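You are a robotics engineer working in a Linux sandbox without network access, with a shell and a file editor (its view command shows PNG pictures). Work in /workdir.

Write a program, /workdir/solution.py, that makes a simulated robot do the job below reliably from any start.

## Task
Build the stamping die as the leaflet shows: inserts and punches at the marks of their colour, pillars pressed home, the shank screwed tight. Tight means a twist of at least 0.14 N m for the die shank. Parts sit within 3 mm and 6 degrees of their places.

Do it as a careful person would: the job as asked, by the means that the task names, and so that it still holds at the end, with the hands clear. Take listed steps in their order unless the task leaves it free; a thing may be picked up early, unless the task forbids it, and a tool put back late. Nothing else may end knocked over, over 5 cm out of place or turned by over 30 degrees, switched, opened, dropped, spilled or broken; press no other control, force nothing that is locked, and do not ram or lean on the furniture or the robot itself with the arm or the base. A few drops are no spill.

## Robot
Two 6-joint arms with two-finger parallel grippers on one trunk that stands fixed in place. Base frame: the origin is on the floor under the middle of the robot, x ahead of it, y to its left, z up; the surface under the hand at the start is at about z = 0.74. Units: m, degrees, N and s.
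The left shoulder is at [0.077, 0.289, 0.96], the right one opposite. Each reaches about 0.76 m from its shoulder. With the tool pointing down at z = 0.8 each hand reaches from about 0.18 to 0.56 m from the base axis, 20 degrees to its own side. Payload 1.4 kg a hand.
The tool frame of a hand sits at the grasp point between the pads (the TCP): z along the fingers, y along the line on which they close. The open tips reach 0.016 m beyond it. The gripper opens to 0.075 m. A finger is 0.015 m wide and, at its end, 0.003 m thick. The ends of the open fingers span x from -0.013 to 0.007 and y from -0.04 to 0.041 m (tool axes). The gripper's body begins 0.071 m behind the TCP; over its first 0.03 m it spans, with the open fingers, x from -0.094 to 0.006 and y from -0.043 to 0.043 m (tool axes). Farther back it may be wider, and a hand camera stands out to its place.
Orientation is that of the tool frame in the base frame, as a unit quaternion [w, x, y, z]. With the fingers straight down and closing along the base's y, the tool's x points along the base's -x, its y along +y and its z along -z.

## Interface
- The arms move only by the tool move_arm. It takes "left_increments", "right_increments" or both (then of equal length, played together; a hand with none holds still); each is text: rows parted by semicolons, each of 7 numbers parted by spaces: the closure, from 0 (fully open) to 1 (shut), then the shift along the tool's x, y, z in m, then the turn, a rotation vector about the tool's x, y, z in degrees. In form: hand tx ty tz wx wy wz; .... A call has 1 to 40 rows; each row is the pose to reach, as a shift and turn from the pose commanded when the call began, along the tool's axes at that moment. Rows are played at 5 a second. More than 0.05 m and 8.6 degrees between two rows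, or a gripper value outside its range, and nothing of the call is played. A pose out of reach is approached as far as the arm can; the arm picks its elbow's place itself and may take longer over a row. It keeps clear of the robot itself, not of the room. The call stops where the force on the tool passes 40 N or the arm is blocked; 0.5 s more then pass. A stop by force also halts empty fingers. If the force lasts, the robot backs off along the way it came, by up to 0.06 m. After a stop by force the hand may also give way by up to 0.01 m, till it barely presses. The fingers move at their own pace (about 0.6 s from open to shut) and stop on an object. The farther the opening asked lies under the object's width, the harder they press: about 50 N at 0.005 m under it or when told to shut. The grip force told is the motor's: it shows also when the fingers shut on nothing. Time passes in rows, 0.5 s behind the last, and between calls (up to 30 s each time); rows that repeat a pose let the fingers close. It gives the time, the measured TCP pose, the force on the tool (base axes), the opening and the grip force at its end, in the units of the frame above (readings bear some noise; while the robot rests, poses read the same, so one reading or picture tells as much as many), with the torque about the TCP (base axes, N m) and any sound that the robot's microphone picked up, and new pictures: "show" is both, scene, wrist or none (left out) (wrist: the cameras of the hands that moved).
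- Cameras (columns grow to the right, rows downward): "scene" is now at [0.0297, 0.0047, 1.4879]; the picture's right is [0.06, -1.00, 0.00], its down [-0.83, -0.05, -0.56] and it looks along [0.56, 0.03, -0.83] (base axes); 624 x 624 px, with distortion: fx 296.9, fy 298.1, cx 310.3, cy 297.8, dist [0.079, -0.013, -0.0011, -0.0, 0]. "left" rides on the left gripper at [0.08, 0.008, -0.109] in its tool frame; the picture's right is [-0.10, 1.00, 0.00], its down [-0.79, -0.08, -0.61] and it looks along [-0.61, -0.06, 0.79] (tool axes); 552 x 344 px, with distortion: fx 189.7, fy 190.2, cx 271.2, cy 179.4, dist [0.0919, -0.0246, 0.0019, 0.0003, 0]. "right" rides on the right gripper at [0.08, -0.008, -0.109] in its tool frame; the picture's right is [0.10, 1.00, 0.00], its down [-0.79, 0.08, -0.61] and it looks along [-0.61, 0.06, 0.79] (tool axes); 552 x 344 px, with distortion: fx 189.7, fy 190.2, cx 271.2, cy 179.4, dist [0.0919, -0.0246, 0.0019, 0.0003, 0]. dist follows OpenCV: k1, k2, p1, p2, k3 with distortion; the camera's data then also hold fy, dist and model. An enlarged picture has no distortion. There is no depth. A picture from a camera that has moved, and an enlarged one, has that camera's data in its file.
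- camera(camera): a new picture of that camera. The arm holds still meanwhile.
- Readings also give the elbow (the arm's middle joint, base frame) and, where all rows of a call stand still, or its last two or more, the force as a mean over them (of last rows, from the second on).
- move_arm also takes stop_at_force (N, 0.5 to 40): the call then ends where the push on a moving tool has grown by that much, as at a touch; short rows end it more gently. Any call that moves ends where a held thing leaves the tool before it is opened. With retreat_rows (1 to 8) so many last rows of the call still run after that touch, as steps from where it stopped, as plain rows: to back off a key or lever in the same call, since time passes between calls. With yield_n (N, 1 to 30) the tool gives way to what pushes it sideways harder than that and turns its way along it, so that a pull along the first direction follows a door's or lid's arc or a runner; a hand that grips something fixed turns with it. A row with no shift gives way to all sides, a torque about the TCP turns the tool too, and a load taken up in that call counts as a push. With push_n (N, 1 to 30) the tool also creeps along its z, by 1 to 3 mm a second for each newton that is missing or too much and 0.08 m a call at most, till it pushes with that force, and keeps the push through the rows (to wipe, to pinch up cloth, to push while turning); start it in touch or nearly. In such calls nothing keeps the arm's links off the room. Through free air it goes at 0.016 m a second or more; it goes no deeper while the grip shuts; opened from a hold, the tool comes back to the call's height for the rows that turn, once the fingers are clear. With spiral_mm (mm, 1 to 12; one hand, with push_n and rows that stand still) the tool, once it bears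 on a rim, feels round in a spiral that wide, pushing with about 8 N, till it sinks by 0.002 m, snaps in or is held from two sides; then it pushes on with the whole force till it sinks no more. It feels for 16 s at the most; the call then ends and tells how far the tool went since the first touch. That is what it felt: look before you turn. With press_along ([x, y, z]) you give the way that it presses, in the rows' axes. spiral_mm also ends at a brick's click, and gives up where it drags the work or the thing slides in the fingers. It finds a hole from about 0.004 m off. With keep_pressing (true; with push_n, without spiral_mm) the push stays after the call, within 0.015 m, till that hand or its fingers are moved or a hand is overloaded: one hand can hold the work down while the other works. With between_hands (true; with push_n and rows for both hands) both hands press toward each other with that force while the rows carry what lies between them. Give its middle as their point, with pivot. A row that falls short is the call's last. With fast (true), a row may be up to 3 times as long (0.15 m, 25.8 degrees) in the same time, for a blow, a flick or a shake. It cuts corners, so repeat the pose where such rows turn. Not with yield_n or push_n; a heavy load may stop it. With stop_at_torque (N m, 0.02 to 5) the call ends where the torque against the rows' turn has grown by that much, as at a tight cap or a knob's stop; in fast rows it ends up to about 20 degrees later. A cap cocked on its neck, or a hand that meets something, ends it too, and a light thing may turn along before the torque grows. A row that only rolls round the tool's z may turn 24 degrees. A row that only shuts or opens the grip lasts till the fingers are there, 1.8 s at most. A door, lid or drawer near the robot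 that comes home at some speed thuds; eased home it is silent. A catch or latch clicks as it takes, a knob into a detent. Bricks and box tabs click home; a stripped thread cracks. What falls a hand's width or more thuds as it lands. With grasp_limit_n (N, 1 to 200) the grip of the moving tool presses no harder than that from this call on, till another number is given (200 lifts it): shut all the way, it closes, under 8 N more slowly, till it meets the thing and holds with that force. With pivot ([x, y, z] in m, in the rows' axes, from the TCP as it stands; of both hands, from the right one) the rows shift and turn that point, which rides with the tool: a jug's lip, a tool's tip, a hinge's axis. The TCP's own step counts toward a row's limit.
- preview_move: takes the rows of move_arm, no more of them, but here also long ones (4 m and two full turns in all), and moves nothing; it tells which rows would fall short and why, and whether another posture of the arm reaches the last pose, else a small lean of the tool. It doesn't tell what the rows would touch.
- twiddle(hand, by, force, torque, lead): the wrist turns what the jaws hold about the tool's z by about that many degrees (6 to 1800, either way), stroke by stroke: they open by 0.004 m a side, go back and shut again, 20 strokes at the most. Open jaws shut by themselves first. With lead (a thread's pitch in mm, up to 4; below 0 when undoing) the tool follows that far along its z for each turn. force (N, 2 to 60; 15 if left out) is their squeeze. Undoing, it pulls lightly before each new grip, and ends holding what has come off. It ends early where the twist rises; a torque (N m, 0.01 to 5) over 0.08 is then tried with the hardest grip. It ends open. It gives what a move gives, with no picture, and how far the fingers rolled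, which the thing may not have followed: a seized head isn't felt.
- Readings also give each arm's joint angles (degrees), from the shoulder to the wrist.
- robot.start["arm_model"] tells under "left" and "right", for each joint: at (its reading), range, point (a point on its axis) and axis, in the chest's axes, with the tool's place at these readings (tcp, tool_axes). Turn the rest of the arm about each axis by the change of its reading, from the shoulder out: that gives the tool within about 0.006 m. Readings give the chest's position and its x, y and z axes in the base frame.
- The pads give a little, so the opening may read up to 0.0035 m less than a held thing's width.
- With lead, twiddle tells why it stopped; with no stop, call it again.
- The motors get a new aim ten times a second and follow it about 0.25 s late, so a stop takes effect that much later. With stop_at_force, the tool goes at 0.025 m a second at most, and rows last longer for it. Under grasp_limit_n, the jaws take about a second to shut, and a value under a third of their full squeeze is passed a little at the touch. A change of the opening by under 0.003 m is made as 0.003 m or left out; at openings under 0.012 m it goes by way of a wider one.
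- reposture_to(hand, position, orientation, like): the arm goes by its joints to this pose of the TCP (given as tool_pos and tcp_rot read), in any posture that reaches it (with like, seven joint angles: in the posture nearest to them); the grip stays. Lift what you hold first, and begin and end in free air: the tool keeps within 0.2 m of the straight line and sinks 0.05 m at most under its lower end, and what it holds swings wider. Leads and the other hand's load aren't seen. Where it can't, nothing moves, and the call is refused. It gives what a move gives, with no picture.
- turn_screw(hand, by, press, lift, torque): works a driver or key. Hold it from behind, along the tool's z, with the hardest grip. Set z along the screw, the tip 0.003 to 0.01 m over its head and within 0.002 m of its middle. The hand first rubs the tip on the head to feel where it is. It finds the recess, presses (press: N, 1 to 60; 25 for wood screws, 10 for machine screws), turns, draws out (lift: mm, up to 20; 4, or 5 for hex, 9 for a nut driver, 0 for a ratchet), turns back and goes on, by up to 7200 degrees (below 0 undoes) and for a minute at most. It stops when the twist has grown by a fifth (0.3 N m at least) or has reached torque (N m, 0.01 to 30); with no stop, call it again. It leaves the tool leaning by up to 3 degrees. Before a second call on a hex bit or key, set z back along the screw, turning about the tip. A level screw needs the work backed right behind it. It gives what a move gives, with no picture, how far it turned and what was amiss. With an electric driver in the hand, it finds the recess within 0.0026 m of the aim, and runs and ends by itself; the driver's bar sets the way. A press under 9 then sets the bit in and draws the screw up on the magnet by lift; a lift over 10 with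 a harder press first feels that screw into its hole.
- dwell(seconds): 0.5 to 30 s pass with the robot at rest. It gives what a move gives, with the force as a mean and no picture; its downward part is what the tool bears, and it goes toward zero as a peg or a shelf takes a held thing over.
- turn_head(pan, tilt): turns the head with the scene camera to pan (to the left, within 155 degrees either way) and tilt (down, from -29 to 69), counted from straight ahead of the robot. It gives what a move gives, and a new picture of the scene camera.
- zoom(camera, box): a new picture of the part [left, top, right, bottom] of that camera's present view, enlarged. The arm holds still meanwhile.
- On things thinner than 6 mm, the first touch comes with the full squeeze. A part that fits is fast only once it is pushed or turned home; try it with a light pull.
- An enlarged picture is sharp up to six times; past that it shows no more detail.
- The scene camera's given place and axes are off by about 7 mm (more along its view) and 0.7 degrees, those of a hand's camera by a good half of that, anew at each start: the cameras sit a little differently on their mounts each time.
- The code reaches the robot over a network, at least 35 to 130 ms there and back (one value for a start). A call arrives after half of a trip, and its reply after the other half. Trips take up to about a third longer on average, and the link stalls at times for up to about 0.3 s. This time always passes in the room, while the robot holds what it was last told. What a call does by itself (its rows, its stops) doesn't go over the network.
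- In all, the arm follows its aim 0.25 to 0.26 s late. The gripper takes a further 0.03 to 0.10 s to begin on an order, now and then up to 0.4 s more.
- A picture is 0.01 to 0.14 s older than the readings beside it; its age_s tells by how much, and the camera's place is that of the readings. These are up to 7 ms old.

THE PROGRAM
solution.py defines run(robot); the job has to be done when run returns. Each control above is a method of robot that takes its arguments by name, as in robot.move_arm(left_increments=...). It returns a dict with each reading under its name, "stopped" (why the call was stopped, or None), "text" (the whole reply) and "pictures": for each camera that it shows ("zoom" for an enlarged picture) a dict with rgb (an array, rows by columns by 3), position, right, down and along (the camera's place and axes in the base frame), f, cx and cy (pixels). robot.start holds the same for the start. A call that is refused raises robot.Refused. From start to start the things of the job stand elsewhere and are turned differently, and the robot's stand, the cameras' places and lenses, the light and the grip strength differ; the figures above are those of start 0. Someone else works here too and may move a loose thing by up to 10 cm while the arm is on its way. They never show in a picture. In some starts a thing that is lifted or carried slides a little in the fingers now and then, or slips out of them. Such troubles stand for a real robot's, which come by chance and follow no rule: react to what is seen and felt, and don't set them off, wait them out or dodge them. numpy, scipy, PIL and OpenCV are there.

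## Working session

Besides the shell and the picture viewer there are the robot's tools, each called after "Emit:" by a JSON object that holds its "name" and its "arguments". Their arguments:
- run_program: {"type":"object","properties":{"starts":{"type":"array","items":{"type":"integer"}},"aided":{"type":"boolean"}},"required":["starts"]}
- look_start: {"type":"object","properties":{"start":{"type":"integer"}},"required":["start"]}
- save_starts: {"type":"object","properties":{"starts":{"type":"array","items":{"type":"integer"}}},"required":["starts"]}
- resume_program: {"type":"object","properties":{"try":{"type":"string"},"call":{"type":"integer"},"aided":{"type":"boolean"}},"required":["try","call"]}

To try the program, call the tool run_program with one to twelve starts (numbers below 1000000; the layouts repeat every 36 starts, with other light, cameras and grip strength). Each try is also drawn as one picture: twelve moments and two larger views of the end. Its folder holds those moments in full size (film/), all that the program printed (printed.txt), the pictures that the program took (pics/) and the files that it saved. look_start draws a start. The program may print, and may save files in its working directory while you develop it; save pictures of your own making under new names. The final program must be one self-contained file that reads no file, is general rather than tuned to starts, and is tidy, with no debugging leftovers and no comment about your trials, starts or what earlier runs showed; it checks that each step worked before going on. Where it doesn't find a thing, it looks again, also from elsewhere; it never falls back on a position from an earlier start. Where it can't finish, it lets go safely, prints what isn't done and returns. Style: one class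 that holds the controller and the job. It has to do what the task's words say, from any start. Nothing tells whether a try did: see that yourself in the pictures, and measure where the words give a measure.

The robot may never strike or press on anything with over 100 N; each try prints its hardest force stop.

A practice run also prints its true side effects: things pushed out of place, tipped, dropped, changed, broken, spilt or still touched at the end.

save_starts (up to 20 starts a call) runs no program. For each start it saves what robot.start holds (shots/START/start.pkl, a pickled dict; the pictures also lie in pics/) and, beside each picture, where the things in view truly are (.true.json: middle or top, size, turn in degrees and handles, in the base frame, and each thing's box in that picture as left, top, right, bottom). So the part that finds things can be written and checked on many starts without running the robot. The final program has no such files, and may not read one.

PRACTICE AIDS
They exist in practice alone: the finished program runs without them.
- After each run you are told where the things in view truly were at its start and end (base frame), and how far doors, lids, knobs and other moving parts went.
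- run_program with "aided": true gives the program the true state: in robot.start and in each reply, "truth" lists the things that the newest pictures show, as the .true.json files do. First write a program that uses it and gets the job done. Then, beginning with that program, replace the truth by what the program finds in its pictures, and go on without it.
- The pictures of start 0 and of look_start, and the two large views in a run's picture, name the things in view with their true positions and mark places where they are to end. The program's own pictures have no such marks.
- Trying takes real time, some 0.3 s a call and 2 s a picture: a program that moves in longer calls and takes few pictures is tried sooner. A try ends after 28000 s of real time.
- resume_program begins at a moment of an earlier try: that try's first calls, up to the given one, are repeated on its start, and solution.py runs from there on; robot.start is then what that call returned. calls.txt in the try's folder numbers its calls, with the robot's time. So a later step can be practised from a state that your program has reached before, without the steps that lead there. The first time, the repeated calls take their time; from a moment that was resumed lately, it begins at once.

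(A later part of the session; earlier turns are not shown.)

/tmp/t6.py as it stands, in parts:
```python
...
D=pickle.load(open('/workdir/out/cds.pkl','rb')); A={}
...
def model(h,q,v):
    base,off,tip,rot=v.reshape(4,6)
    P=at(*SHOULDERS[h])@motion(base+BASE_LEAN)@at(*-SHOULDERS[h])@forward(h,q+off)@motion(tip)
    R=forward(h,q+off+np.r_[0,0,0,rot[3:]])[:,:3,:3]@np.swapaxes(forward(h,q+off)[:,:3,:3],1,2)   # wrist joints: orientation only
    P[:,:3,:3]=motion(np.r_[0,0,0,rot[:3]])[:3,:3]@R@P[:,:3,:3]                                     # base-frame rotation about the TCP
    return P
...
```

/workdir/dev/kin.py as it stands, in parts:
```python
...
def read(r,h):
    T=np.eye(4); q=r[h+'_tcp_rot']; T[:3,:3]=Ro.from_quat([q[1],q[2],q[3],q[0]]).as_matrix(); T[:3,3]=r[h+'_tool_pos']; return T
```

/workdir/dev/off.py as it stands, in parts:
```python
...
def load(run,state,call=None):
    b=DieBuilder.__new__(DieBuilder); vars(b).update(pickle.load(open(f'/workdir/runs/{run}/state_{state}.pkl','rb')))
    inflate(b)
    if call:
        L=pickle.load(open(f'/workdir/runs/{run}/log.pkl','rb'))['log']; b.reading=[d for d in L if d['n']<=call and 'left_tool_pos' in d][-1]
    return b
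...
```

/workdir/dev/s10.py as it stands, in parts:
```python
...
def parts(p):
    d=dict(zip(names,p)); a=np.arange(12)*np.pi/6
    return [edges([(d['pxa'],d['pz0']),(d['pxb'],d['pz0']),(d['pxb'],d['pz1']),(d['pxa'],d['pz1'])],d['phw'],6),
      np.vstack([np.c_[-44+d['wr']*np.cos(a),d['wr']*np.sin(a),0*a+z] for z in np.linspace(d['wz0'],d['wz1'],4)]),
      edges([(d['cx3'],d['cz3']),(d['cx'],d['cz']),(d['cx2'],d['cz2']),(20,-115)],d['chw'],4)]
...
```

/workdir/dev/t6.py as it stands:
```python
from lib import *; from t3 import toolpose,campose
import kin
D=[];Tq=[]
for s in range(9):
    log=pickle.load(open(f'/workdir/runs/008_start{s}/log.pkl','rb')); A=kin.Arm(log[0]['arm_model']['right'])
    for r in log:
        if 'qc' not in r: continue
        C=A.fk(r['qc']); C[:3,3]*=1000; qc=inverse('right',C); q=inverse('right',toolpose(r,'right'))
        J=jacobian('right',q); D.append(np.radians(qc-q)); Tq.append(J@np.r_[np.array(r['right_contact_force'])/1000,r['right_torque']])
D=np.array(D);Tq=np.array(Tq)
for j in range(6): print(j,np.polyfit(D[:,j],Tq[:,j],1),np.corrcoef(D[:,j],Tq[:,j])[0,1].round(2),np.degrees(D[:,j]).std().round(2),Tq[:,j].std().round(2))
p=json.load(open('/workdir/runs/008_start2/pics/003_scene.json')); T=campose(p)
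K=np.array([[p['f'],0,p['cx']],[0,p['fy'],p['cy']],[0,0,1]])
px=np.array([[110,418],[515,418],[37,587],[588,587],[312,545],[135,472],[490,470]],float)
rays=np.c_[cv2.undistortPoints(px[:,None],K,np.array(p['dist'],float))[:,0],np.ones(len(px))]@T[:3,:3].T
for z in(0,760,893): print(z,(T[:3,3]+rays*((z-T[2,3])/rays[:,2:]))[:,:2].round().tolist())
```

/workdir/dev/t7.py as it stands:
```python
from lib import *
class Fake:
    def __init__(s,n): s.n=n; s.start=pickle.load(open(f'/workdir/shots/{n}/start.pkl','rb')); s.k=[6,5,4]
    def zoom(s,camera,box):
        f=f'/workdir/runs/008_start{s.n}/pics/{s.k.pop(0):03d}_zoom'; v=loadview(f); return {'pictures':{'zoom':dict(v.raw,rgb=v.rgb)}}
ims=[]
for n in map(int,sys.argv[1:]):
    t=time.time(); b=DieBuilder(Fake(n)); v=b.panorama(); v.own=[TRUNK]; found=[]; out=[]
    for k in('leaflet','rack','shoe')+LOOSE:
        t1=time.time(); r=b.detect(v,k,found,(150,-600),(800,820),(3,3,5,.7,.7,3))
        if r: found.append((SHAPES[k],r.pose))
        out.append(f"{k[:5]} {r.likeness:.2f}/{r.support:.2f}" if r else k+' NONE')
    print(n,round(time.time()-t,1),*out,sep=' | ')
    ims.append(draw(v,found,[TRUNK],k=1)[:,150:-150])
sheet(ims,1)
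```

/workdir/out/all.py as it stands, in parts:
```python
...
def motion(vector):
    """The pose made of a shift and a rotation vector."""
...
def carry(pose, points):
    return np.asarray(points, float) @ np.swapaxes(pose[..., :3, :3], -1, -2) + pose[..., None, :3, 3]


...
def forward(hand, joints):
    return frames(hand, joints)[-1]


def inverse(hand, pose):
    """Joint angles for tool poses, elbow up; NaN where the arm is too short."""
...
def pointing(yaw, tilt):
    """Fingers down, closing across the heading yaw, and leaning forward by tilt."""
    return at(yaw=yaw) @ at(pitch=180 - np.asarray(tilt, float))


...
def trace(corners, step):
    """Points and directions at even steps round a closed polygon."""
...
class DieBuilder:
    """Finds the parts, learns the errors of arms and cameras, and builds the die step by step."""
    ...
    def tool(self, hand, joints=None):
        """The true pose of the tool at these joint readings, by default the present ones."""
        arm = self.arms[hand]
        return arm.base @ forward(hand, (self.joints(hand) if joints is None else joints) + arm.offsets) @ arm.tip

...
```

```bash
cd /workdir; cat src/g_job.py src/h_run.py; cat src/a_geometry.py
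```

```text
    # ---- fitting parts to the die

    def assembly(self):
        return [self.shoe] + [part for part in self.parts if part.state == "fitted"]

    def place_die(self, pose):
        for part in self.assembly():
            part.pose = levelled(pose) @ part.seat

    def see_die(self, view, others, leave_out=None):
        """The shoe's pose as the view shows it, from a match of the shoe and all that is on it."""
        bodies = [body(part) for part in self.assembly() if part is not leave_out]
        fit = align(view, bodies, others + view.own, self.shoe.pose @ at(z=40), DIE_SPREAD)
        if fit.support < 0.35:
            raise Trouble("the die is not seen where it was")
        seen = fit.move @ self.shoe.pose
        self.place_die(seen)
        return seen

    def look_at_die(self, hand, part_body):
        return self.look(hand, np.vstack([corners_of([part_body]), carry(self.shoe.pose, outline(170, 80, 0, 24))]), 4)

    def sight_seat(self, hand, seat, jarred):
        """Holds the part over its seat, a plate beside it, and looks at both; gives the tool's pose at the seat."""
        arm = self.arms[hand]
        shape, how = SHAPES[arm.held.kind], HANDLING[arm.held.kind]
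        sides = np.array([-72, 72] if arm.held.kind in PLATES else [0])
        poses = at(z=how.rise) @ self.shoe.pose @ seat @ at(y=sides) @ inv(arm.grip)
        self.travel(hand, poses[strain(self.joints_for(hand, poses)).argmin()])
        view = self.look_at_die(hand, self.held_body(hand))
        self.see_grip(hand, view, jarred)
        return self.see_die(view, [(shape, self.tool(hand, view.source) @ arm.grip)]) @ seat @ inv(arm.grip)

    def enter(self, hand, goal, height):
        """Takes the held part past a rim that it meets at that height above its goal.

        While the part lands on the rim, it hops to places round about. Gives the goal that led in, or None.
        """
        arm = self.arms[hand]
        depth, point = min(height, 11), arm.grip[:3, 3]
        ahead = unit(goal[:3, 0] * [1, 1, 0])
        for count, (along, across) in enumerate(HOPS):
            aim = at(*(along * ahead + across * np.cross(UP, ahead))) @ goal
            inner = aim @ self.raised(hand, height - depth)
            if count:
                above = inner @ self.raised(hand, self.miss(hand, inner, point)[2] + 3)
                self.glide(hand, above, 5, free=False)
                self.settle(hand, above, 0.9, point)
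            self.glide(hand, inner, 4, free=False)
            miss = self.miss(hand, inner, point)
            if miss[2] < (depth + HANDLING[arm.held.kind].proud - 0.5) / 2 and norm(miss[:2]) < 5:
                return aim
        return None

    def raised(self, hand, height):
        """The move of the tool that raises the held part along its own axis."""
        grip = self.arms[hand].grip
        return grip @ at(z=height) @ inv(grip)

    def lower(self, hand, goal, short):
        """Takes the held part down past all rims to its seat, or so far short of it; tells if it got there."""
        arm = self.arms[hand]
        how, point = HANDLING[arm.held.kind], arm.grip[:3, 3]
        if norm(self.miss(hand, goal)[:2]) > 20:
            self.glide(hand, goal @ self.raised(hand, how.rise))
        for gap in (8, 3):
            above = goal @ self.raised(hand, how.rims[0] - how.seat + gap)
            self.glide(hand, above, 9)
        self.settle(hand, above, 0.9, point)
        for rim in [rim for rim in how.rims if rim > how.seat + short]:
            if rim != how.rims[0]:
                self.glide(hand, goal @ self.raised(hand, rim - how.seat + 2), 7, free=False)
            goal = self.enter(hand, goal, rim - how.seat)
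            if goal is None:
                return False
        self.glide(hand, goal @ self.raised(hand, short), 7, free=False)
        return True

    def press(self, hand, goal):
        """Pushes the held part onto its seat, a pillar harder and harder until it snaps in; tells if it is there."""
        arm = self.arms[hand]
        how, point = HANDLING[arm.held.kind], arm.grip[:3, 3]
        self.lean(hand, -how.push * UP)
        if arm.held.kind != "pillar":
            return self.miss(hand, goal, point)[2] < how.proud + 1.5
        for push in PRESS:
            if "snap" not in self.heard and norm(self.miss(hand, goal, point)[:2]) < 7:
                self.lean(hand, -push * UP)
        return "snap" in self.heard

    def mount(self, hand, seat, short=0):
        """Carries the held part to its seat and lets it go there."""
        part = self.arms[hand].held
        how, part.seat = HANDLING[part.kind], seat
        for tries in range(4 if part.name in RACKED else 3):
            goal = self.sight_seat(hand, seat, tries > 0)
            if self.lower(hand, goal, short) and (short or self.press(hand, goal)):
                break
            self.glide(hand, goal @ self.raised(hand, how.rise), force=how.weight * UP, free=False)
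        else:
            raise Trouble(f"the {part.kind} does not go in")
        part.state = "fitted"
        self.release(hand, min(how.rise, 45))
        part.pose = self.shoe.pose @ seat

    def seated(self, hand, part, proud, least=0.33):
        """Whether a part is seen at its seat, or at most so far above it; else notes that it is stuck or lost."""
        self.set_opening(hand, OPEN)
        part.state = "fitted"
        view = self.look_at_die(hand, body(part))
        shoe = self.see_die(view, [body(part)], part)
        others = [(SHAPES[other.kind], shoe @ other.seat) for other in self.assembly() if other is not part] + view.own
        shape, seat, fits = SHAPES[part.kind], shoe @ part.seat, []
        for rise, spread in [(0, (0.5, 0.5, 3, 0.4, 0.4, 0.4))] + [(rise, (1.5, 1.5, 4, 2, 4, 1)) for rise in (8, 18)]:
            pose = seat @ at(z=rise)
            fit = align(view, [(shape, pose)], others, pose, spread)
            fits.append((fit.support - (rise > 0) * 0.18, fit.move @ pose))
            if fit.support > 0.6:
                break
        support, pose = max(fits, key=lambda fit: fit[0])
        if support < least:
            part.lose(part.pose)
        elif (corners_of([(shape, pose)]) - corners_of([(shape, seat)]))[:, 2].max() > proud:
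            part.state, part.pose = "stuck", self.shoe.pose @ inv(shoe) @ pose
        return part.state == "fitted"

    def seated_aslant(self, hand, part, proud, least=0.33):
        """The same, seen from one side."""
        seat = self.shoe.pose @ part.seat
        part.pose = seat if part.pose is None else part.pose
        self.visit(hand, seat[:3, 3] + HANDLING[part.kind].height * UP, (self.random.uniform(-80, 80), 10, 190))
        return self.seated(hand, part, proud, least)

    def inspect(self, hand, part, proud):
        if not self.seated(hand, part, proud) and not self.seated_aslant(hand, part, proud):
            raise Trouble(f"the {part.name} is not at its seat")

    def seat_for(self, kind):
        """Where the next part of a kind belongs, in the shoe's frame."""
        fitted = sum(part.kind == kind for part in self.assembly())
        if kind == "guide":
            return at(0, SLOTS[fitted], HANDLING[kind].seat)
        along = POSTS[fitted] if ORDER.count(kind) == 2 else self.stations.get(kind.split()[0], 0)
        return at(along, 0, HANDLING[kind].seat)

    def next_part(self, name):
        """The nearest part of that name that is not fitted yet."""
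        spares = [part for part in self.parts if part.name == name and part.state != "fitted"]
        if all(part.pose is None for part in spares):
            self.seek(spares)
        spares = [part for part in spares if part.pose is not None]
        if not spares:
            raise Trouble(f"no {name} is to be found")
        return min(spares, key=lambda part: norm(part.pose[:3, 3] - self.shoe.pose[:3, 3]))

    def mount_fallen(self, part, seat):
        """Takes a part of the rack from where it lies straight to its seat, with the hand leaning; gives the hand."""
        kind, rest = part.kind, SHAPES[part.kind].rest
        plan = self.take(part, target=self.shoe.pose @ seat, stances=RIGHTING)
        arm = self.arms[plan.hand]
        part.kind, arm.grip = part.name, arm.grip @ rest
        try:
            self.mount(plan.hand, seat @ plan.turn, HANDLING[kind].short)
        finally:
            if arm.held and part.state != "fitted" and "snap" not in self.heard:
                part.kind, arm.grip = kind, arm.grip @ inv(rest)
        self.visit(plan.hand, part.pose[:3, 3] + HANDLING[part.kind].height * UP, (0, 0, 190))
        return plan.hand

    def fit_part(self, count):
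        """Fits the part that has this many before it in the leaflet's order."""
        if count and not self.failures and ORDER[count].split()[-1] != ORDER[count - 1].split()[-1]:
            self.review()
        self.retrieve(ORDER[count])
        if len(self.assembly()) > count + 1:
            return
        if self.failures and not count:
            self.bring_shoe()
        part, seat = self.next_part(ORDER[count]), self.seat_for(ORDER[count])
        while part.kind in FALLS and part.name not in RACKED:
            self.turn_over(part)
        if part.kind in FALLS:
            hand = self.mount_fallen(part, seat)
        else:
            plan = self.take(part, target=self.shoe.pose @ seat)
            hand = plan.hand
            self.mount(hand, seat @ plan.turn)
        self.inspect(hand, part, HANDLING[part.kind].proud)

    def fell_in(self, part, place):
        """Whether a lost part, thought to be at a place near its seat, is seen at that seat or stuck above it."""
        if part.seat is not None and norm(place - (self.shoe.pose @ part.seat)[:2, 3]) < 12:
            hand, part.kind = self.nearest_hand(at(*place)), part.name
            self.use(hand)
            self.seated_aslant(hand, part, HANDLING[part.kind].proud, 0.55)
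        return part.pose is not None

    def hunt(self, part):
        """Looks for a lost part: at its seat, in the rack, on the bench, on or in other things."""
        if self.fell_in(part, part.traces[0]):
            return
        fit = self.find_fallen(part)
        if fit is None or self.fell_in(part, fit.pose[:2, 3]):
            return
        if part.home is not None and norm((fit.pose - part.home)[:3, 3]) < 8:
            part.kind, part.pose, part.state = part.name, part.home, "racked"
        else:
            part.kind, part.pose, part.state = fit.kind, fit.pose, fit.state

    def retrieve(self, wanted=None):
        """Looks again at stuck parts, hunts lost ones (without trouble only the wanted) and clears propped ones."""
        for part in self.parts:
            if part.state == "stuck":
                self.seated_aslant(self.nearest_hand(part.pose), part, HANDLING[part.kind].proud)
            if part.pose is None and part.traces and (self.failures or part.name == wanted):
                self.hunt(part)
            if part.state == "propped":
                self.put_away(self.pick_up(part))

    # ---- screwing the shank

    def stroke(self, hand, shank):
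        """Joints, 2 degrees apart, for the longest clockwise turn that the hand can make round the shank."""
        yaws = np.arange(0, -720, -2)
        joints = self.joints_for(hand, shank.pose @ at(z=2, yaw=yaws) @ grips("shank", 0)[0])
        limits = np.flatnonzero(slack(joints) < 6)
        longest = np.diff(limits).argmax()
        path = joints[limits[longest] + 1:limits[longest + 1]]
        if len(path) < 30:
            raise Trouble("the shank is out of reach")
        return path

    def twist(self, hand):
        return self.reading[hand + "_torque"][2]

    def turn_shank(self, hand, shank, path, loads):
        """Grips the shank, turns it through one stroke or until it is tight, and lets go; adds to the loads felt."""
        self.follow(hand, path[1:7:2])
        idle = [self.twist(hand)]
        self.clasp(hand, shank)
        place = 5
        while place < len(path) - 1 and not tight(loads):
            easy = max(loads[-3:]) < 0.08
            step = min(9 if easy else 1, len(path) - 1 - place)
            place += step
            self.follow(hand, path[place:place - step:-3][::-1], -3 * UP, False)
            loads.append(self.twist(hand) - np.median(idle[-5:]))
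            if easy and loads[-1] < 0.08:
                idle.append(self.twist(hand))
        self.lean(hand, np.zeros(3))
        self.set_opening(hand, 44)

    def tighten(self):
        """Screws the shank down stroke by stroke until the twist has risen."""
        if self.failures:
            self.fit_part(len(ORDER) - 1)
        shank = next(part for part in self.parts if part.kind == "shank")
        hand = self.nearest_hand(shank.pose)
        self.use(hand)
        path = self.stroke(hand, shank)
        self.travel(hand, at(z=40) @ self.tool(hand, path[len(path) // 6]))
        self.inspect(hand, shank, HANDLING["shank"].proud)
        path, loads = self.stroke(hand, shank), [0.0]
        self.arms[hand].opening = 44
        self.glide(hand, self.tool(hand, path[len(path) // 6]))
        self.follow(hand, path[len(path) // 6::-3])
        for _ in range(1 + 900 // len(path)):
            self.turn_shank(hand, shank, path, loads)
            if tight(loads):
                break
            self.follow(hand, path[::-3])
        else:
            raise Trouble("the shank does not come tight")
        self.withdraw(hand)
        self.inspect(hand, shank, 3.5)

    # ---- the whole job

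    def review(self):
        """Finds the die and all loose parts anew in the scene camera's view."""
        self.use(None)
        view = self.panorama()
        fit = align(view, [body(part) for part in self.assembly()], view.own, self.shoe.pose, SCENE_SPREAD)
        if fit.support > 0.5:
            self.place_die(grounded(fit.move @ self.shoe.pose, view))
        else:
            fit = self.spot(view, self.shoe, 130, SCENE_SPREAD)
            if fit:
                self.place_die(grounded(fit.pose, view))
        self.take_stock(view)

    def free_hands(self):
        """Puts back what the hands hold and takes them out of the way."""
        for hand, arm in self.arms.items():
            if arm.lost:
                self.regain(hand)
            part = arm.held
            if part and part is not self.shoe and not self.holds(hand):
                part.lose(self.tool(hand) @ arm.grip)
                arm.held = None
            elif part is self.shoe or part and (part.state == "fitted" or "snap" in self.heard):
                part.state = "loose" if part is self.shoe else "fitted"
                self.release(hand, 25)
            elif part:
                arm.snags += 1
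                (self.put_away if arm.snags <= 3 else self.let_go)(hand)
            if arm.opening == 0:
                self.lean(hand, np.zeros(3))
                if self.width(hand) > 2:
                    self.set_opening(hand, self.width(hand) + 2 * SLACK)
            if self.tool(hand)[2, 3] < TABLE + 200:
                self.withdraw(hand)
        self.use(None)

    def attempt(self, step, *arguments):
        """Does a step; after trouble it clears the hands, looks again and starts the step anew."""
        for self.failures in range(TRIES):
            try:
                if self.failures:
                    self.free_hands()
                    if self.mat is not None:
                        self.review()
                step(*arguments)
                return True
            except (Trouble, self.robot.Refused, ValueError) as trouble:
                print(f"Trouble: {trouble}.")
        return False

    def build(self):
        """Does the leaflet's steps in their order, clears the hands and tells what is not done."""
        steps = [("finding the parts", self.survey), ("placing the shoe", self.bring_shoe),
                 *[(kind, self.fit_part, count) for count, kind in enumerate(ORDER)],
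                 ("tightening the shank", self.tighten)]
        while steps and self.attempt(*steps[0][1:]):
            steps.pop(0)
        self.attempt(self.free_hands)
        print("Not done: " + ", ".join(step[0] for step in steps) if steps else "The die is built.")


def run(robot):
    DieBuilder(robot).build()
"""Builds the stamping die shown on the leaflet. Lengths are in mm, angles in degrees, forces in N."""

import itertools
from contextlib import suppress
from types import SimpleNamespace as Record

import cv2
import numpy as np
from scipy.optimize import least_squares, linear_sum_assignment
from scipy.spatial import ConvexHull
from scipy.spatial.transform import Rotation

inv = np.linalg.inv
norm = np.linalg.norm
TABLE = 740.0
UP = np.array([0.0, 0.0, 1.0])


# ---------------------------------------------------------------- poses (4 x 4, or stacks of them)

def motion(vector):
    """The pose made of a shift and a rotation vector."""
    vector = np.asarray(vector, float)
    flat = vector.reshape(-1, 6)
    pose = np.tile(np.eye(4), (len(flat), 1, 1))
    pose[:, :3, :3] = Rotation.from_rotvec(np.radians(flat[:, 3:])).as_matrix()
    pose[:, :3, 3] = flat[:, :3]
    return pose.reshape(vector.shape[:-1] + (4, 4))


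def vector_of(pose):
    """The inverse of motion."""
    spin = Rotation.from_matrix(pose[..., :3, :3].reshape(-1, 3, 3)).as_rotvec()
    return np.concatenate([pose[..., :3, 3], np.degrees(spin).reshape(pose.shape[:-2] + (3,))], -1)


def at(x=0.0, y=0.0, z=0.0, roll=0.0, pitch=0.0, yaw=0.0):
    """A shift and a turn about one of the axes."""
    return motion(np.stack(np.broadcast_arrays(x, y, z, roll, pitch, yaw), -1))


def carry(pose, points):
    return np.asarray(points, float) @ np.swapaxes(pose[..., :3, :3], -1, -2) + pose[..., None, :3, 3]


def bearing_of(vector):
    return np.degrees(np.arctan2(vector[1], vector[0]))


def heading(pose):
    return bearing_of(pose[:, 0])


def slant(poses):
    """How far the z axis is from the vertical."""
    return np.degrees(np.arccos(np.clip(poses[..., 2, 2], -1, 1)))


def unit(vectors):
    return vectors / np.maximum(norm(vectors, axis=-1, keepdims=True), 1e-9)


# ---------------------------------------------------------------- arm kinematics

SHOULDERS = {"left": np.array([60.0, 300.0, 960.0]), "right": np.array([60.0, -300.0, 960.0])}
JOINT_LOW = np.array([-140, -84, 24, -84, -80, -113])
JOINT_HIGH = np.array([140, 114, 170, 84, 80, 113])
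JOINT_AXES = (2, 1, 1, 1, 0, 2)
LINKS = np.array([[0, 0, 0], [20, 0, 0], [0, 0, 264], [-60, 0, 245], [0, 0, 74], [0, 0, 0], [44, 0, 166.3]])


def frames(hand, joints):
    """The frames of the six joints and, last, of the tool."""
    joints = np.asarray(joints, float)
    chain = [at(*SHOULDERS[hand])]
    for index, axis in enumerate(JOINT_AXES):
        step = np.zeros(joints.shape)
        step[..., :3], step[..., 3 + axis] = LINKS[index], joints[..., index]
        chain.append(chain[-1] @ motion(step))
    return chain[1:] + [chain[-1] @ at(*LINKS[-1])]


def forward(hand, joints):
    return frames(hand, joints)[-1]


def inverse(hand, pose):
    """Joint angles for tool poses, elbow up; NaN where the arm is too short."""
    across, along = pose[..., :3, 0], pose[..., :3, 2]
    wrist = pose[..., :3, 3] - pose[..., :3, :3] @ LINKS[-1] - SHOULDERS[hand]
    swing = np.arctan2(wrist[..., 1], wrist[..., 0])
    outward = np.stack([np.cos(swing), np.sin(swing), 0 * swing], -1)
    pitch = np.arctan2((along * outward).sum(-1), -along[..., 2])
    radius = np.hypot(wrist[..., 0], wrist[..., 1]) - LINKS[1, 0] - LINKS[4, 2] * np.sin(pitch)
    height = wrist[..., 2] + LINKS[4, 2] * np.cos(pitch)
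    upper, fore, span = LINKS[2, 2], norm(LINKS[3]), np.hypot(radius, height)
    with np.errstate(invalid="ignore"):
        lift = np.arctan2(radius, height) - np.arccos((upper**2 + span**2 - fore**2) / (2 * upper * span))
        elbow = np.arccos((span**2 - upper**2 - fore**2) / (2 * upper * fore)) - np.arctan2(*LINKS[3, ::2])
        lean = -np.arcsin((along * np.cross(UP, outward)).sum(-1))
    back = -outward * np.cos(pitch)[..., None] - UP * np.sin(pitch)[..., None]
    roll = np.arctan2((np.cross(back, across) * along).sum(-1), (back * across).sum(-1))
    return np.degrees(np.stack([swing, lift, elbow, np.pi - pitch - lift - elbow, lean, roll], -1))


def slack(joints):
    """The distance to the nearest joint limit; negative beyond it or out of reach."""
    return np.nan_to_num(np.minimum(joints - JOINT_LOW, JOINT_HIGH - joints).min(-1), nan=-99)


def jacobian(hand, joints):
    """Shift of the tool (mm) and its turn (rad) for each radian of each joint."""
    chain = frames(hand, joints)
    axes = np.stack([frame[..., :3, axis] for frame, axis in zip(chain, JOINT_AXES)], -2)
    arms = np.stack([chain[-1][..., :3, 3] - frame[..., :3, 3] for frame in chain[:-1]], -2)
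    return np.concatenate([np.cross(axes, arms), axes], -1)


def pointing(yaw, tilt):
    """Fingers down, closing across the heading yaw, and leaning forward by tilt."""
    return at(yaw=yaw) @ at(pitch=180 - np.asarray(tilt, float))


def backed(poses, heights):
    """Tool poses drawn up by heights: along the fingers if that leads away from the trunk, else straight."""
    way = poses[..., :3, 2] / poses[..., 2:3, 2]
    way = np.where((way[..., :1] > 0) & (poses[..., :1, 3] < 280), way, UP)
    return at(*np.moveaxis(way * np.asarray(heights, float)[..., None], -1, 0)) @ poses
```

```bash
cd /workdir; cat /tmp/t4.py; echo ------; cat /tmp/t6.py; echo ------; cat /tmp/t7.py; echo -----; cat dev/cal.py; echo -----; cat dev/cds.py; echo ----; cat dev/off.py; echo ----; cat dev/harness.py
```

```text
import sys; sys.path.insert(0,'/workdir/dev')
from off import *
for run,st,name in (('057_start91',414,'pillar'),('057_start55',532,'red punch')):
    b=load(run,st); b.failures=0
    print(run,b.shoe.pose[:2,3],heading(b.shoe.pose),'rack',b.rack.pose[:2,3],heading(b.rack.pose),b.arms['right'].offsets)
    print([(p.name,p.pose[:2,3].round()) for p in b.parts if p.state=='racked'])
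    p=next(p for p in b.parts if p.name==name and p.state=='racked'); how=HANDLING[name]; seat=b.shoe.pose@b.seat_for(name); print('seat',seat[:3,3])
    for hand in('right','left'):
      for tilt in range(0,41,5):
        G=grips(name,tilt); takes=(p.pose@G)[:,None]; takes=np.concatenate([at(z=p.draw())@takes,backed(takes,np.linspace(0,APPROACH,3))],1)
        T=at(z=np.linspace(0,how.rise,3))@(seat@at(yaw=how.turns))[:,None]@G[0]
        s1=strain(b.joints_for(hand,takes)).max(1); s2=strain(b.joints_for(hand,T)).max(1)
        r1=[b.room(hand,b.joints_for(hand,takes[i]),b.hand_skin(hand,how.width+10),b.obstacles(p),TABLE-12) for i in np.flatnonzero(s1<99)]
        r2=[b.room(hand,b.joints_for(hand,T[i]),b.hand_skin(hand,how.width),b.obstacles(p),TABLE-12,28 if name=='pillar' else 6) for i in np.flatnonzero(s2<99)]
        if r1: print(hand,tilt,'take',len(r1),s1.min().round(1),np.round(max(r1),1),'leave',len(r2),s2.min().round(1),np.round(max(r2,default=-99),1))
------
import sys; sys.path.insert(0,'/workdir/dev')
from lib import *
D=pickle.load(open('/workdir/out/cds.pkl','rb')); A={}
for d in D:
    for s in d['S']:
        if s['camera']!='scene' and s['true'] is not None: A.setdefault((d['start']%36,s['camera']),[]).append(dict(s,eye=d['eye'][s['camera']]))
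def model(h,q,v):
    base,off,tip,rot=v.reshape(4,6)
    P=at(*SHOULDERS[h])@motion(base+BASE_LEAN)@at(*-SHOULDERS[h])@forward(h,q+off)@motion(tip)
    R=forward(h,q+off+np.r_[0,0,0,rot[3:]])[:,:3,:3]@np.swapaxes(forward(h,q+off)[:,:3,:3],1,2)   # wrist joints: orientation only
    P[:,:3,:3]=motion(np.r_[0,0,0,rot[:3]])[:3,:3]@R@P[:,:3,:3]                                     # base-frame rotation about the TCP
    return P
e=1e-3; B=[3,3,2,.3,.6,.1]; TI=[1.5,1.5,1.5,.4,.4,.4]
M={'A':B+[2]*6+TI+[e]*6,'wristori':B+[1]*6+TI+[e]*3+[3,2,2],'baserot':B+[1]*6+TI+[3,3,2]+[e]*3,'tiprot':B+[1]*6+[1.5,1.5,1.5,3,3,2]+[e]*6,'tipbig':B+[2]*6+[8,8,8,.4,.4,.4]+[e]*6,'basebig':[10,10,10,1,1,1]+[2]*6+TI+[e]*6}
def fit(key,sp):
    S=A[key]; h=key[1]; q=np.array([s['source'] for s in S]); X=np.array([s['eye']@s['seen'] for s in S]); T=np.array([s['true'] for s in S]); W=np.array([s['weight'] for s in S]); sp=np.array(sp,float)
    def f(u): return np.r_[u,np.einsum('nij,nj->ni',W,vector_of(inv(model(h,q,u*sp)@X)@T)).ravel()]
    r=least_squares(f,np.zeros(24),loss='soft_l1',f_scale=2,ftol=1e-4); return r.cost+.5*np.linalg.slogdet(r.jac.T@r.jac)[1],r.x*sp,np.sqrt(np.mean(r.fun[24:]**2))
if __name__=='__main__':
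  for m,sp in M.items():
    R={k:fit(k,sp) for k in A}; V=np.array([r[1] for r in R.values()])
    print(m,round(sum(r[0] for r in R.values())),'rms',np.median([r[2] for r in R.values()]).round(2),'\n  sd',V.std(0).round(1),'\n  mean',V.mean(0).round(1),flush=True)
------
exec(open('/tmp/t6.py').read().split("if __name__")[0])
sp=[15,15,10,.3,.5,.1]+[.7,1,1,2.5,2,2]+TI+[e]*6
R={k:fit(k,sp) for k in A}; pickle.dump(R,open('/workdir/out/cfit.pkl','wb'))
print(round(sum(r[0] for r in R.values())))
for h in('left','right'):
    K=[k for k in R if k[1]==h and len(A[k])>=5]; V=np.array([R[k][1] for k in K]); print(h,len(K),'mean',V.mean(0)[:18].round(1),'sd',V.std(0)[:18].round(1))
    X=np.c_[V[:,6:12],np.ones(len(V))]
    for i in range(3):
        c=np.linalg.lstsq(X,V[:,i],rcond=None)[0]; print('  base',i,c.round(1),'res',(V[:,i]-X@c).std().round(1))
    s=np.sign(SHOULDERS[h][1])
    for x,y,z in((300,300,760),(400,300,760),(500,300,760),(400,100,760),(300,50,800),(400,500,760),(300,300,960)):
        q=inverse(h,at(x,s*y,z)@pointing(np.degrees(np.arctan2(s*(y-300),x-60)),0)); E=np.array([model(h,q[None],v)[0,:3,3]-forward(h,q)[:3,3] for v in V]); print('  at',x,y,z,'mean',E.mean(0).round(1),'sd',E.std(0).round(1))
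for k in sorted(R)[-18:]: print(k,len(A[k]),R[k][1][:12].round(1),R[k][2].round(2))
-----
"""cal.py RUNGLOB: calibration after the survey"""
import sys,re; sys.path.insert(0,'/workdir/dev')
from off import *
for d in sorted(sum((glob.glob(f'/workdir/runs/{a}*') for a in sys.argv[1:]),[])):
    run=d.split('/')[-1]; l=next((l for l in open(d+'/trace.txt') if 'STEP survey True' in l),None)
    if not l: continue
    b=load(run,int(l[1:].split()[0])); m=[norm(b.misfit(s)) for s in b.sightings]
    print(run[4:],'shoe',b.shoe.pose[:2,3].round(),round(heading(b.shoe.pose),1),'rack',b.rack.pose[:2,3].round(),round(heading(b.rack.pose),1),'scene',vector_of(b.scene_error).round(1),*[a.offsets.round(1) for a in b.arms.values()],len(m),'mis',np.round(np.sqrt(np.mean(np.square(m))),1))
-----
"""calibration data set with truth -> out/cds.pkl"""
import sys,re; sys.path.insert(0,'/workdir/dev')
from off import *
KEY={'shoe':'die shoe','holder':'punch plate','guide':'strip guide','spring':'die spring','bush':'bronze bush','stripper':'stripper plate','top plate':'top plate','red insert':'pilot insert','yellow insert':'slot insert','blue insert':'form insert','grey insert':'parting insert'}
def truth(layout):
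    T=[]
    for f in glob.glob(f'/workdir/shots/{layout}/pics/*.true.json'):
        d=json.load(open(f)); T+=d['things'] if isinstance(d,dict) else d
    return T
D=[]
for d in sorted(glob.glob('/workdir/runs/0[45]*')):
    run=d.split('/')[-1]
    try:
        l=next(l for l in open(d+'/trace.txt') if 'STEP survey True' in l); st=pickle.load(open(f'{d}/state_{int(l[1:].split()[0])}.pkl','rb'))
    except Exception as e: continue
    b=DieBuilder.__new__(DieBuilder); vars(b).update(st); start=int(run.split('start')[1]); T=truth(start%36); S=[]
    for s in b.sightings:
        name=b.parts[s.part].name; est=b.camera(s.camera,s.source)@s.seen
        C=[t for t in T if t['name']==KEY[name]]
        t=min(C,key=lambda t:norm(np.array(t['centre'][:2])*1000-est[:2,3]),default=None); P=None
        if t and norm(np.array(t['centre'][:2])*1000-est[:2,3])<38:
            P=at(*np.array(t['centre'][:2])*1000,740,yaw=t['yaw'])
            P=at(*P[:3,3],yaw=heading(est)) if name in('spring','bush') else max(P@at(yaw=[0,180]),key=lambda q:q[:3,0]@est[:3,0])
        S.append(dict(vars(s),name=name,true=P,est=est))
    D.append(dict(run=run,start=start,S=S,eye={h:a.eye for h,a in b.arms.items()},mount={h:a.mount for h,a in b.arms.items()}))
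pickle.dump(D,open('/workdir/out/cds.pkl','wb')); print(len(D),sorted({d['start']%36 for d in D}))
----
import sys,pickle
sys.path.insert(0,'/workdir/dev')
from lib import *
def load(run,state,call=None):
    b=DieBuilder.__new__(DieBuilder); vars(b).update(pickle.load(open(f'/workdir/runs/{run}/state_{state}.pkl','rb')))
    inflate(b)
    if call:
        L=pickle.load(open(f'/workdir/runs/{run}/log.pkl','rb'))['log']; b.reading=[d for d in L if d['n']<=call and 'left_tool_pos' in d][-1]
    return b
def why(b,hand,joints,points,obstacles,floor=TABLE):
    arm=b.arms[hand]; chain=arm.base@np.array(frames(hand,np.atleast_2d(joints)+arm.offsets)); cloud=carry(chain[-1]@arm.tip,points)
    fore=carry(chain[2],np.linspace([-60,0,60],LINKS[3],8)); aims=forward(hand,joints)
    return np.array([clearance(cloud,obstacles),clearance(cloud[:,len(PALM_SKIN):],[CROSSBAR]),clearance(fore,obstacles,65)-40,clearance(carry(aims,HULL),[TRUNK]),cloud[...,2].min()-floor,cloud[:,:len(PALM_SKIN),2].min()-TABLE]).round(1)
----
"""dev wrapper: logs replies and fits, pickles the state at checkpoints, resumes from one."""
import sys,os,pickle,time,traceback,importlib
sys.path.insert(0,'/workdir/dev')
import lib
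from lib import *
class Spy:
    def __init__(s,robot,n=0): s._r=robot; s.start=robot.start; s.Refused=robot.Refused; s.n=n; s.log=[]
    def __getattr__(s,name):
        f=getattr(s._r,name)
        def call(**k):
            s.n+=1; r=f(**k)
            d={a:b for a,b in r.items() if a not in('pictures','truth')}; d.update(n=s.n,call=name,args=k,aims={h:a.aim.copy() for h,a in G.b.arms.items()})
            s.log.append(d)
            if r.get('truth'):
                for t in (r['truth']['things'] if isinstance(r['truth'],dict) else r['truth']): G.truth.setdefault(t['name'],[]); G.truth[t['name']]=[u for u in G.truth[t['name']] if u['n']==s.n]+[dict(t,n=s.n)]
            X=[l for l in r['text'].split('\n') if not l.startswith(('left_','right_','time','chest','head','left joints','right joints'))]
            if X and name not in('zoom','turn_head'): tr('TEXT',name,' | '.join(X)[:400])
            return r
        return call
class G: fits=[]; views=[]; b=None; truth={}
_align=lib.align
def align(view,bodies,others,pivot,spread):
    r=_align(view,bodies,others,pivot,spread)
    if not hasattr(view,'no'):
        view.no=len(G.views); G.views.append(dict(jpg=cv2.imencode('.jpg',view.rgb[:,:,::-1],[1,97])[1],focal=view.focal,centre=view.centre,camera=view.camera,source=view.source,call=G.b.robot.n))
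    G.fits.append(dict(view=view.no,pose=view.pose.copy(),bodies=bodies,others=others,pivot=pivot,spread=spread,move=r.move,support=r.support,by=sys._getframe(1).f_code.co_name))
    return r
lib.align=align
def say(*a):
    print(f'[{G.b.robot.n} t{G.b.reading["time_s"]:.0f} f{len(G.fits)}]',*[np.round(x,2) if isinstance(x,(float,np.floating)) else x for x in a],flush=True)
lib.say=say; lib.G=G
def checkpoint(b=None):
    b=G.b; d={k:v for k,v in vars(b).items() if k!='robot'}
    if b.scene is not None: d['scene']=Record(**{k:(v.astype(np.int8) if k=='news' else v) for k,v in vars(b.scene).items() if k not in('smooth','colours','edges','soft','no')})
    if b.before is not None: d['before']=Record(smooth=b.before.smooth.round().astype(np.uint8),things=b.before.things)
    pickle.dump(d,open(f'state_{b.robot.n}.pkl','wb'))
lib.checkpoint=checkpoint
def truth(*names):
    sh=G.truth['die shoe'][-1]; S=at(*np.array(sh['centre'][:2])*1000,740,yaw=sh['yaw'])
    for k,T in G.truth.items():
        for t in T:
            if any(n in k for n in names): say('TRUE',k,'n',t['n'],carry(inv(S),[np.array(t['centre'])*1000])[0].round(1),'size',np.array(t['size'])*1000,'z',np.array(t['foot_top_z'])*1000-740,'yaw',t['yaw']-sh['yaw'],'tilt',t['tilt'],{a:b for a,b in t.items() if a not in('name','centre','size','yaw','tilt','foot_top_z','box','n')})
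lib.truth=truth
TR=None
def tr(*a):
    TR.write(f'[{G.b.robot.n} t{G.b.reading["time_s"]:.0f} f{len(G.fits)}] '+' '.join(str(np.round(x,2) if isinstance(x,(float,np.floating)) else x) for x in a)+'\n'); TR.flush()
def traced(name,fmt):
    if not hasattr(DieBuilder,name): return
    f=getattr(DieBuilder,name)
    def g(self,*a,**k):
        n=len(G.fits)
        try: r=f(self,*a,**k)
        except Trouble as e:
            if not hasattr(e,'told'): e.told=1; tr('!!',name,e)
            raise
        try:
            o=fmt(self,r,G.fits[n:],*a,**k)
            if o is not None: tr(name,*o)
        except Exception as e: tr(name,'fmt',repr(e))
        return r
    setattr(DieBuilder,name,g)
def fs(F): return [f"{vector_of(inv(f['pivot'])@f['move']@f['pivot']).round(1)} s{f['support']:.2f}" for f in F]
exec(open('/workdir/dev/trace.py').read())
def run(robot):
    global TR
    TR=open('trace.txt','w')
    cfg={}; exec(open('/workdir/dev/cfg.py').read(),vars(lib),cfg); t0=time.time()
    state=cfg.get('STATE')
    spy=Spy(robot,int(state.split('_')[-1][:-4]) if state else 0)
    if state:
        b=DieBuilder.__new__(DieBuilder); vars(b).update(pickle.load(open('/workdir/runs/'+state,'rb'))); b.robot=spy; inflate(b)
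    if state:
        for p in b.parts:
            if not hasattr(p,'name'): p.name=p.kind; p.last=None; p.home=p.pose if p.state=='racked' else None
        for a in b.arms.values():
            if not hasattr(a,'span'): a.span=a.held and HANDLING[a.held.kind].width
    else: b=DieBuilder(spy)
    G.b=b
    try: cfg['main'](b)
    except BaseException: traceback.print_exc(file=sys.stdout)
    finally:
        checkpoint(); pickle.dump(dict(log=spy.log,fits=G.fits,views=G.views),open('log.pkl','wb')); say('real',round(time.time()-t0),'cpu',round(time.process_time()))
```

```bash
cd /workdir; cat > /tmp/t8.py <<'E'
exec(open('/tmp/t6.py').read().split("if __name__")[0])
from off import load
import glob
R=pickle.load(open('/workdir/out/cfit.pkl','rb'))
def adjust(self,SP,ref,mean):
    sighted = sorted({s.part for s in self.sightings})
    spread = np.r_[SP, SP, 5, 5, 8, 0.6, 0.6, 0.6]
    places = {i: self.parts[i].pose for i in sighted}
    def misfits(values):
        for (hand, arm), (base, joints, tip) in zip(self.arms.items(), values[:36].reshape(2, 3, 6)):
            arm.base = at(*SHOULDERS[hand]) @ motion(base + mean[:6]) @ at(*-SHOULDERS[hand])
            arm.offsets, arm.tip = joints+mean[6:12], motion(tip)
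            if ref is not None:
                pose=at(*SHOULDERS[hand]+ref)@pointing(0,0); q=inverse(hand,pose)
                arm.base=at(*(pose-arm.base@forward(hand,q+arm.offsets))[:3,3]+base[:3])@arm.base
        self.scene_error = motion(values[36:42])
        for index, (x, y, yaw) in zip(sighted, values[42:].reshape(-1, 3)):
            self.parts[index].pose = places[index] @ at(x, y, yaw=yaw)
        return np.concatenate([values[:42] / spread, *map(self.misfit, self.sightings)])
    r=least_squares(misfits, np.zeros(42 + 3 * len(sighted)), loss="soft_l1", f_scale=2, ftol=1e-4); misfits(r.x)
    return r.cost+.5*np.linalg.slogdet((r.jac*np.r_[spread,np.ones(3*len(sighted))]).T@(r.jac*np.r_[spread,np.ones(3*len(sighted))]))[1]
m0=np.r_[0,0,0,0,-.9,0,[0]*6]
V={'old':(ARM_SPREAD,None,m0),
   'new':([2,2,1.5,.3,.5,.1,.6,.7,.9,2.5,1.8,2]+TI,np.array([365,0,-200.]),m0+np.r_[0,0,0,0,.5,0,0,.7,0,0,0,0]),
   'new0':([2,2,1.5,.3,.5,.1,.6,.9,.9,2.5,1.8,2]+TI,np.array([365,0,-200.]),m0*0),
   'new1':([2,2,1.5,.3,.5,.1,.6,.9,.9,2.5,1.8,2]+TI,np.array([365,0,-200.]),m0)}
seen=set(); runs=[]
for d in D[::-1]:
    if d['start']%36 not in seen and all(len(A.get((d['start']%36,h),[]))>=5 for h in SHOULDERS): seen.add(d['start']%36); runs.append(d)
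for name in sys.argv[1:]:
    SP,ref,mean=V[name]; out=[]
    for d in runs:
        l=next(l for l in open(f"/workdir/runs/{d['run']}/trace.txt") if 'STEP survey True' in l)
        b=DieBuilder.__new__(DieBuilder); vars(b).update(pickle.load(open(f"/workdir/runs/{d['run']}/state_{int(l[1:].split()[0])}.pkl",'rb')))
        c=adjust(b,SP,ref,mean); P=[];Q=[]
        for h in SHOULDERS:
            s=np.sign(SHOULDERS[h][1])
            for x,y,t in((250,300,0),(400,300,0),(560,300,20),(400,0,0),(300,0,0),(300,550,0),(520,60,30),(500,550,30)):
                q=inverse(h,at(x,s*y,770)@pointing(np.degrees(np.arctan2(s*(y-300),x-60)),t))
                P.append(b.tool(h,q)[:3,3]); Q.append(model(h,q[None],R[d['start']%36,h][1])[0,:3,3])
        P,Q=np.array(P),np.array(Q); r=least_squares(lambda v:(carry(at(v[0],v[1],yaw=v[2]),P)-Q).ravel(),np.zeros(3)); E=r.fun.reshape(-1,3)
        out.append([d['start']%36,c,norm(P-Q,axis=1).max(),r.x[2],norm(E[:,:2],axis=1).max(),np.abs(E[:,2]).max()])
    out=np.array(out); print(name,'ev',out[:,1].sum().round(),'abs/yaw/xy/z median',np.median(np.abs(out[:,2:]),0).round(1),'max',np.abs(out[:,2:]).max(0).round(1),len(out),flush=True)
E
python3 /tmp/t7.py | head -40; (timeout 500 python3 /tmp/t8.py old new & timeout 500 python3 /tmp/t8.py new0 new1; wait)
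```

```text
3397
left 21 mean [ 5.4 -0.5 -2.3 -0.2 -0.1 -0.  -0.3  0.6  0.3  1.  -1.1  0.2  0.6 -0.3 -0.2  0.  -0.   0. ] sd [8.1 3.1 4.2 0.2 0.4 0.  0.4 0.4 0.7 2.2 1.5 1.9 0.6 0.6 1.2 0.2 0.1 0.1]
  base 0 [-2.2  0.6  6.   3.8  0.6  0.3 -0.4] res 0.6
  base 1 [-6.1  0.  -0.2 -0.2  2.4 -0.6  0.4] res 0.7
  base 2 [-1.1 -0.4  3.3 -1.  -0.   0.3 -2.5] res 1.7
  at 300 300 760 mean [0.  0.4 0.2] sd [1.6 1.4 1.4]
  at 400 300 760 mean [ 0.2 -0.1  0.7] sd [1.4 1.1 1.1]
  at 500 300 760 mean [ 0.5 -0.7  1.2] sd [1.3 1.1 1.1]
  at 400 100 760 mean [1.9 3.8 0.7] sd [2.  5.  1.3]
  at 300 50 800 mean [ 3.3  5.5 -0.3] sd [3.5 6.8 1.5]
  at 400 500 760 mean [ 1.2 -4.9 -0.6] sd [2.6 4.5 1. ]
  at 300 300 960 mean [-0.5  1.  -0.2] sd [1.5 1.5 0.6]
right 25 mean [ 2.3 -1.7 -3.1  0.  -0.3  0.   0.2  1.1  0.   0.5  0.   0.6 -0.2  0.2 -1.5  0.1 -0.1  0. ] sd [9.7 2.4 4.  0.2 0.3 0.  0.4 0.5 0.8 2.2 1.3 2.  1.  0.8 1.1 0.2 0.1 0.1]
  base 0 [ 1.6  1.1  5.3  4.  -0.3  0.2 -1.5] res 1.3
  base 1 [-5.1 -0.7  0.1 -0.2  2.5 -0.7  0.7] res 0.8
  base 2 [-4.2  2.4  4.5 -0.7  1.5  0.2 -4.8] res 1.8
  at 300 300 760 mean [ 0.7  0.  -0.1] sd [1.8 1.  1.5]
  at 400 300 760 mean [0.7 0.4 0.1] sd [1.3 0.9 1.1]
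  at 500 300 760 mean [0.8 0.8 0.3] sd [1.  1.2 1.1]
  at 400 100 760 mean [ 0.4 -2.7 -0.8] sd [1.7 5.4 1.1]
  at 300 50 800 mean [ 0.8 -3.9 -2. ] sd [3.4 7.5 1.3]
  at 400 500 760 mean [ 2.7  3.3 -1. ] sd [2.1 5.3 1.4]
  at 300 300 960 mean [ 0.3 -0.1 -0.2] sd [1.1 1.2 1.1]
(17, 'left') 16 [14.1 -0.4 -3.8 -0.3 -0.5 -0.  -1.   1.2 -0.2  3.6 -2.2  0.3] 0.67
(17, 'right') 20 [11.5 -4.8 -8.8 -0.1 -0.5 -0.  -0.5  0.7  0.4  3.  -2.4  1.2] 1.0
(18, 'left') 3 [ 8.2  1.2  0.1 -0.1  0.1 -0.  -0.2  0.5  0.7  1.  -0.8 -0.7] 0.37
(18, 'right') 5 [ 5.2 -1.8  0.8 -0.2 -0.1 -0.  -0.2  0.4  1.4  0.5 -0.9 -1.2] 0.57
(19, 'left') 11 [ 17.8  -2.1 -18.6   0.4  -0.5   0.    0.4   0.8  -2.2   8.1   0.8   1.5] 1.72
(19, 'right') 14 [-25.   -2.3 -11.3  -0.1  -1.   -0.   -0.1   2.1  -2.4  -2.8   0.1   1.9] 25.58
(20, 'left') 4 [ 1.7  3.5  1.3 -0.2  0.1  0.   0.2  0.4  0.9 -0.9  1.6 -0.8] 0.61
(20, 'right') 5 [ 5.8  1.  -4.4 -0.1 -0.2  0.   0.5  0.4 -0.   1.7  2.2  1.7] 0.6
(21, 'left') 8 [-5.1  0.  -0.4 -0.1  0.2 -0.  -0.7  0.2  0.3 -1.6 -1.7 -1.6] 0.78
(21, 'right') 9 [-3.2 -2.3 -0.6  0.  -0.9  0.   0.3  1.3  0.9 -2.4 -0.4  0.2] 0.81
(22, 'left') 6 [-2.3  0.4 -0.1 -0.2  0.3 -0.  -0.2  0.6  0.  -0.4 -0.9  0.4] 0.82
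(22, 'right') 10 [ 0.7 -7.3  3.4  0.  -0.4 -0.  -0.2  1.4  1.2 -1.4 -2.2  2.2] 0.75
(23, 'left') 6 [19.  -2.9 -0.6 -0.1  0.  -0.  -0.4  0.4  1.2  3.3 -2.1 -0.1] 0.62
(23, 'right') 9 [20.3 -4.9 -5.6  0.1 -0.7  0.   0.4  1.2  0.4  4.5 -0.4 -0.3] 1.0
(24, 'left') 12 [17.8 -4.3 -2.7 -0.   0.   0.   0.2  0.5  0.9  3.   0.3  4.3] 1.03
(24, 'right') 14 [ 0.4  0.4 -4.2 -0.1 -0.3  0.   0.3  1.2 -0.7  1.   1.   0.1] 0.72
(25, 'left') 4 [-7.5  6.3 -0.5  0.  -0.   0.   0.3  0.6 -0.  -1.8  2.3 -1.1] 0.54
old ev 1868.0 abs/yaw/xy/z median [10.   0.3  2.8  2. ] max [32.6  2.7  5.2  6.7] 21
new0 ev 1771.0 abs/yaw/xy/z median [4.9 0.1 2.9 2. ] max [7.8 0.4 5.7 4.9] 21
new ev 1723.0 abs/yaw/xy/z median [4.6 0.1 2.8 1.9] max [7.  0.3 5.5 4.8] 21
new1 ev 1722.0 abs/yaw/xy/z median [4.4 0.1 2.8 1.9] max [6.8 0.3 5.3 4.8] 21
```

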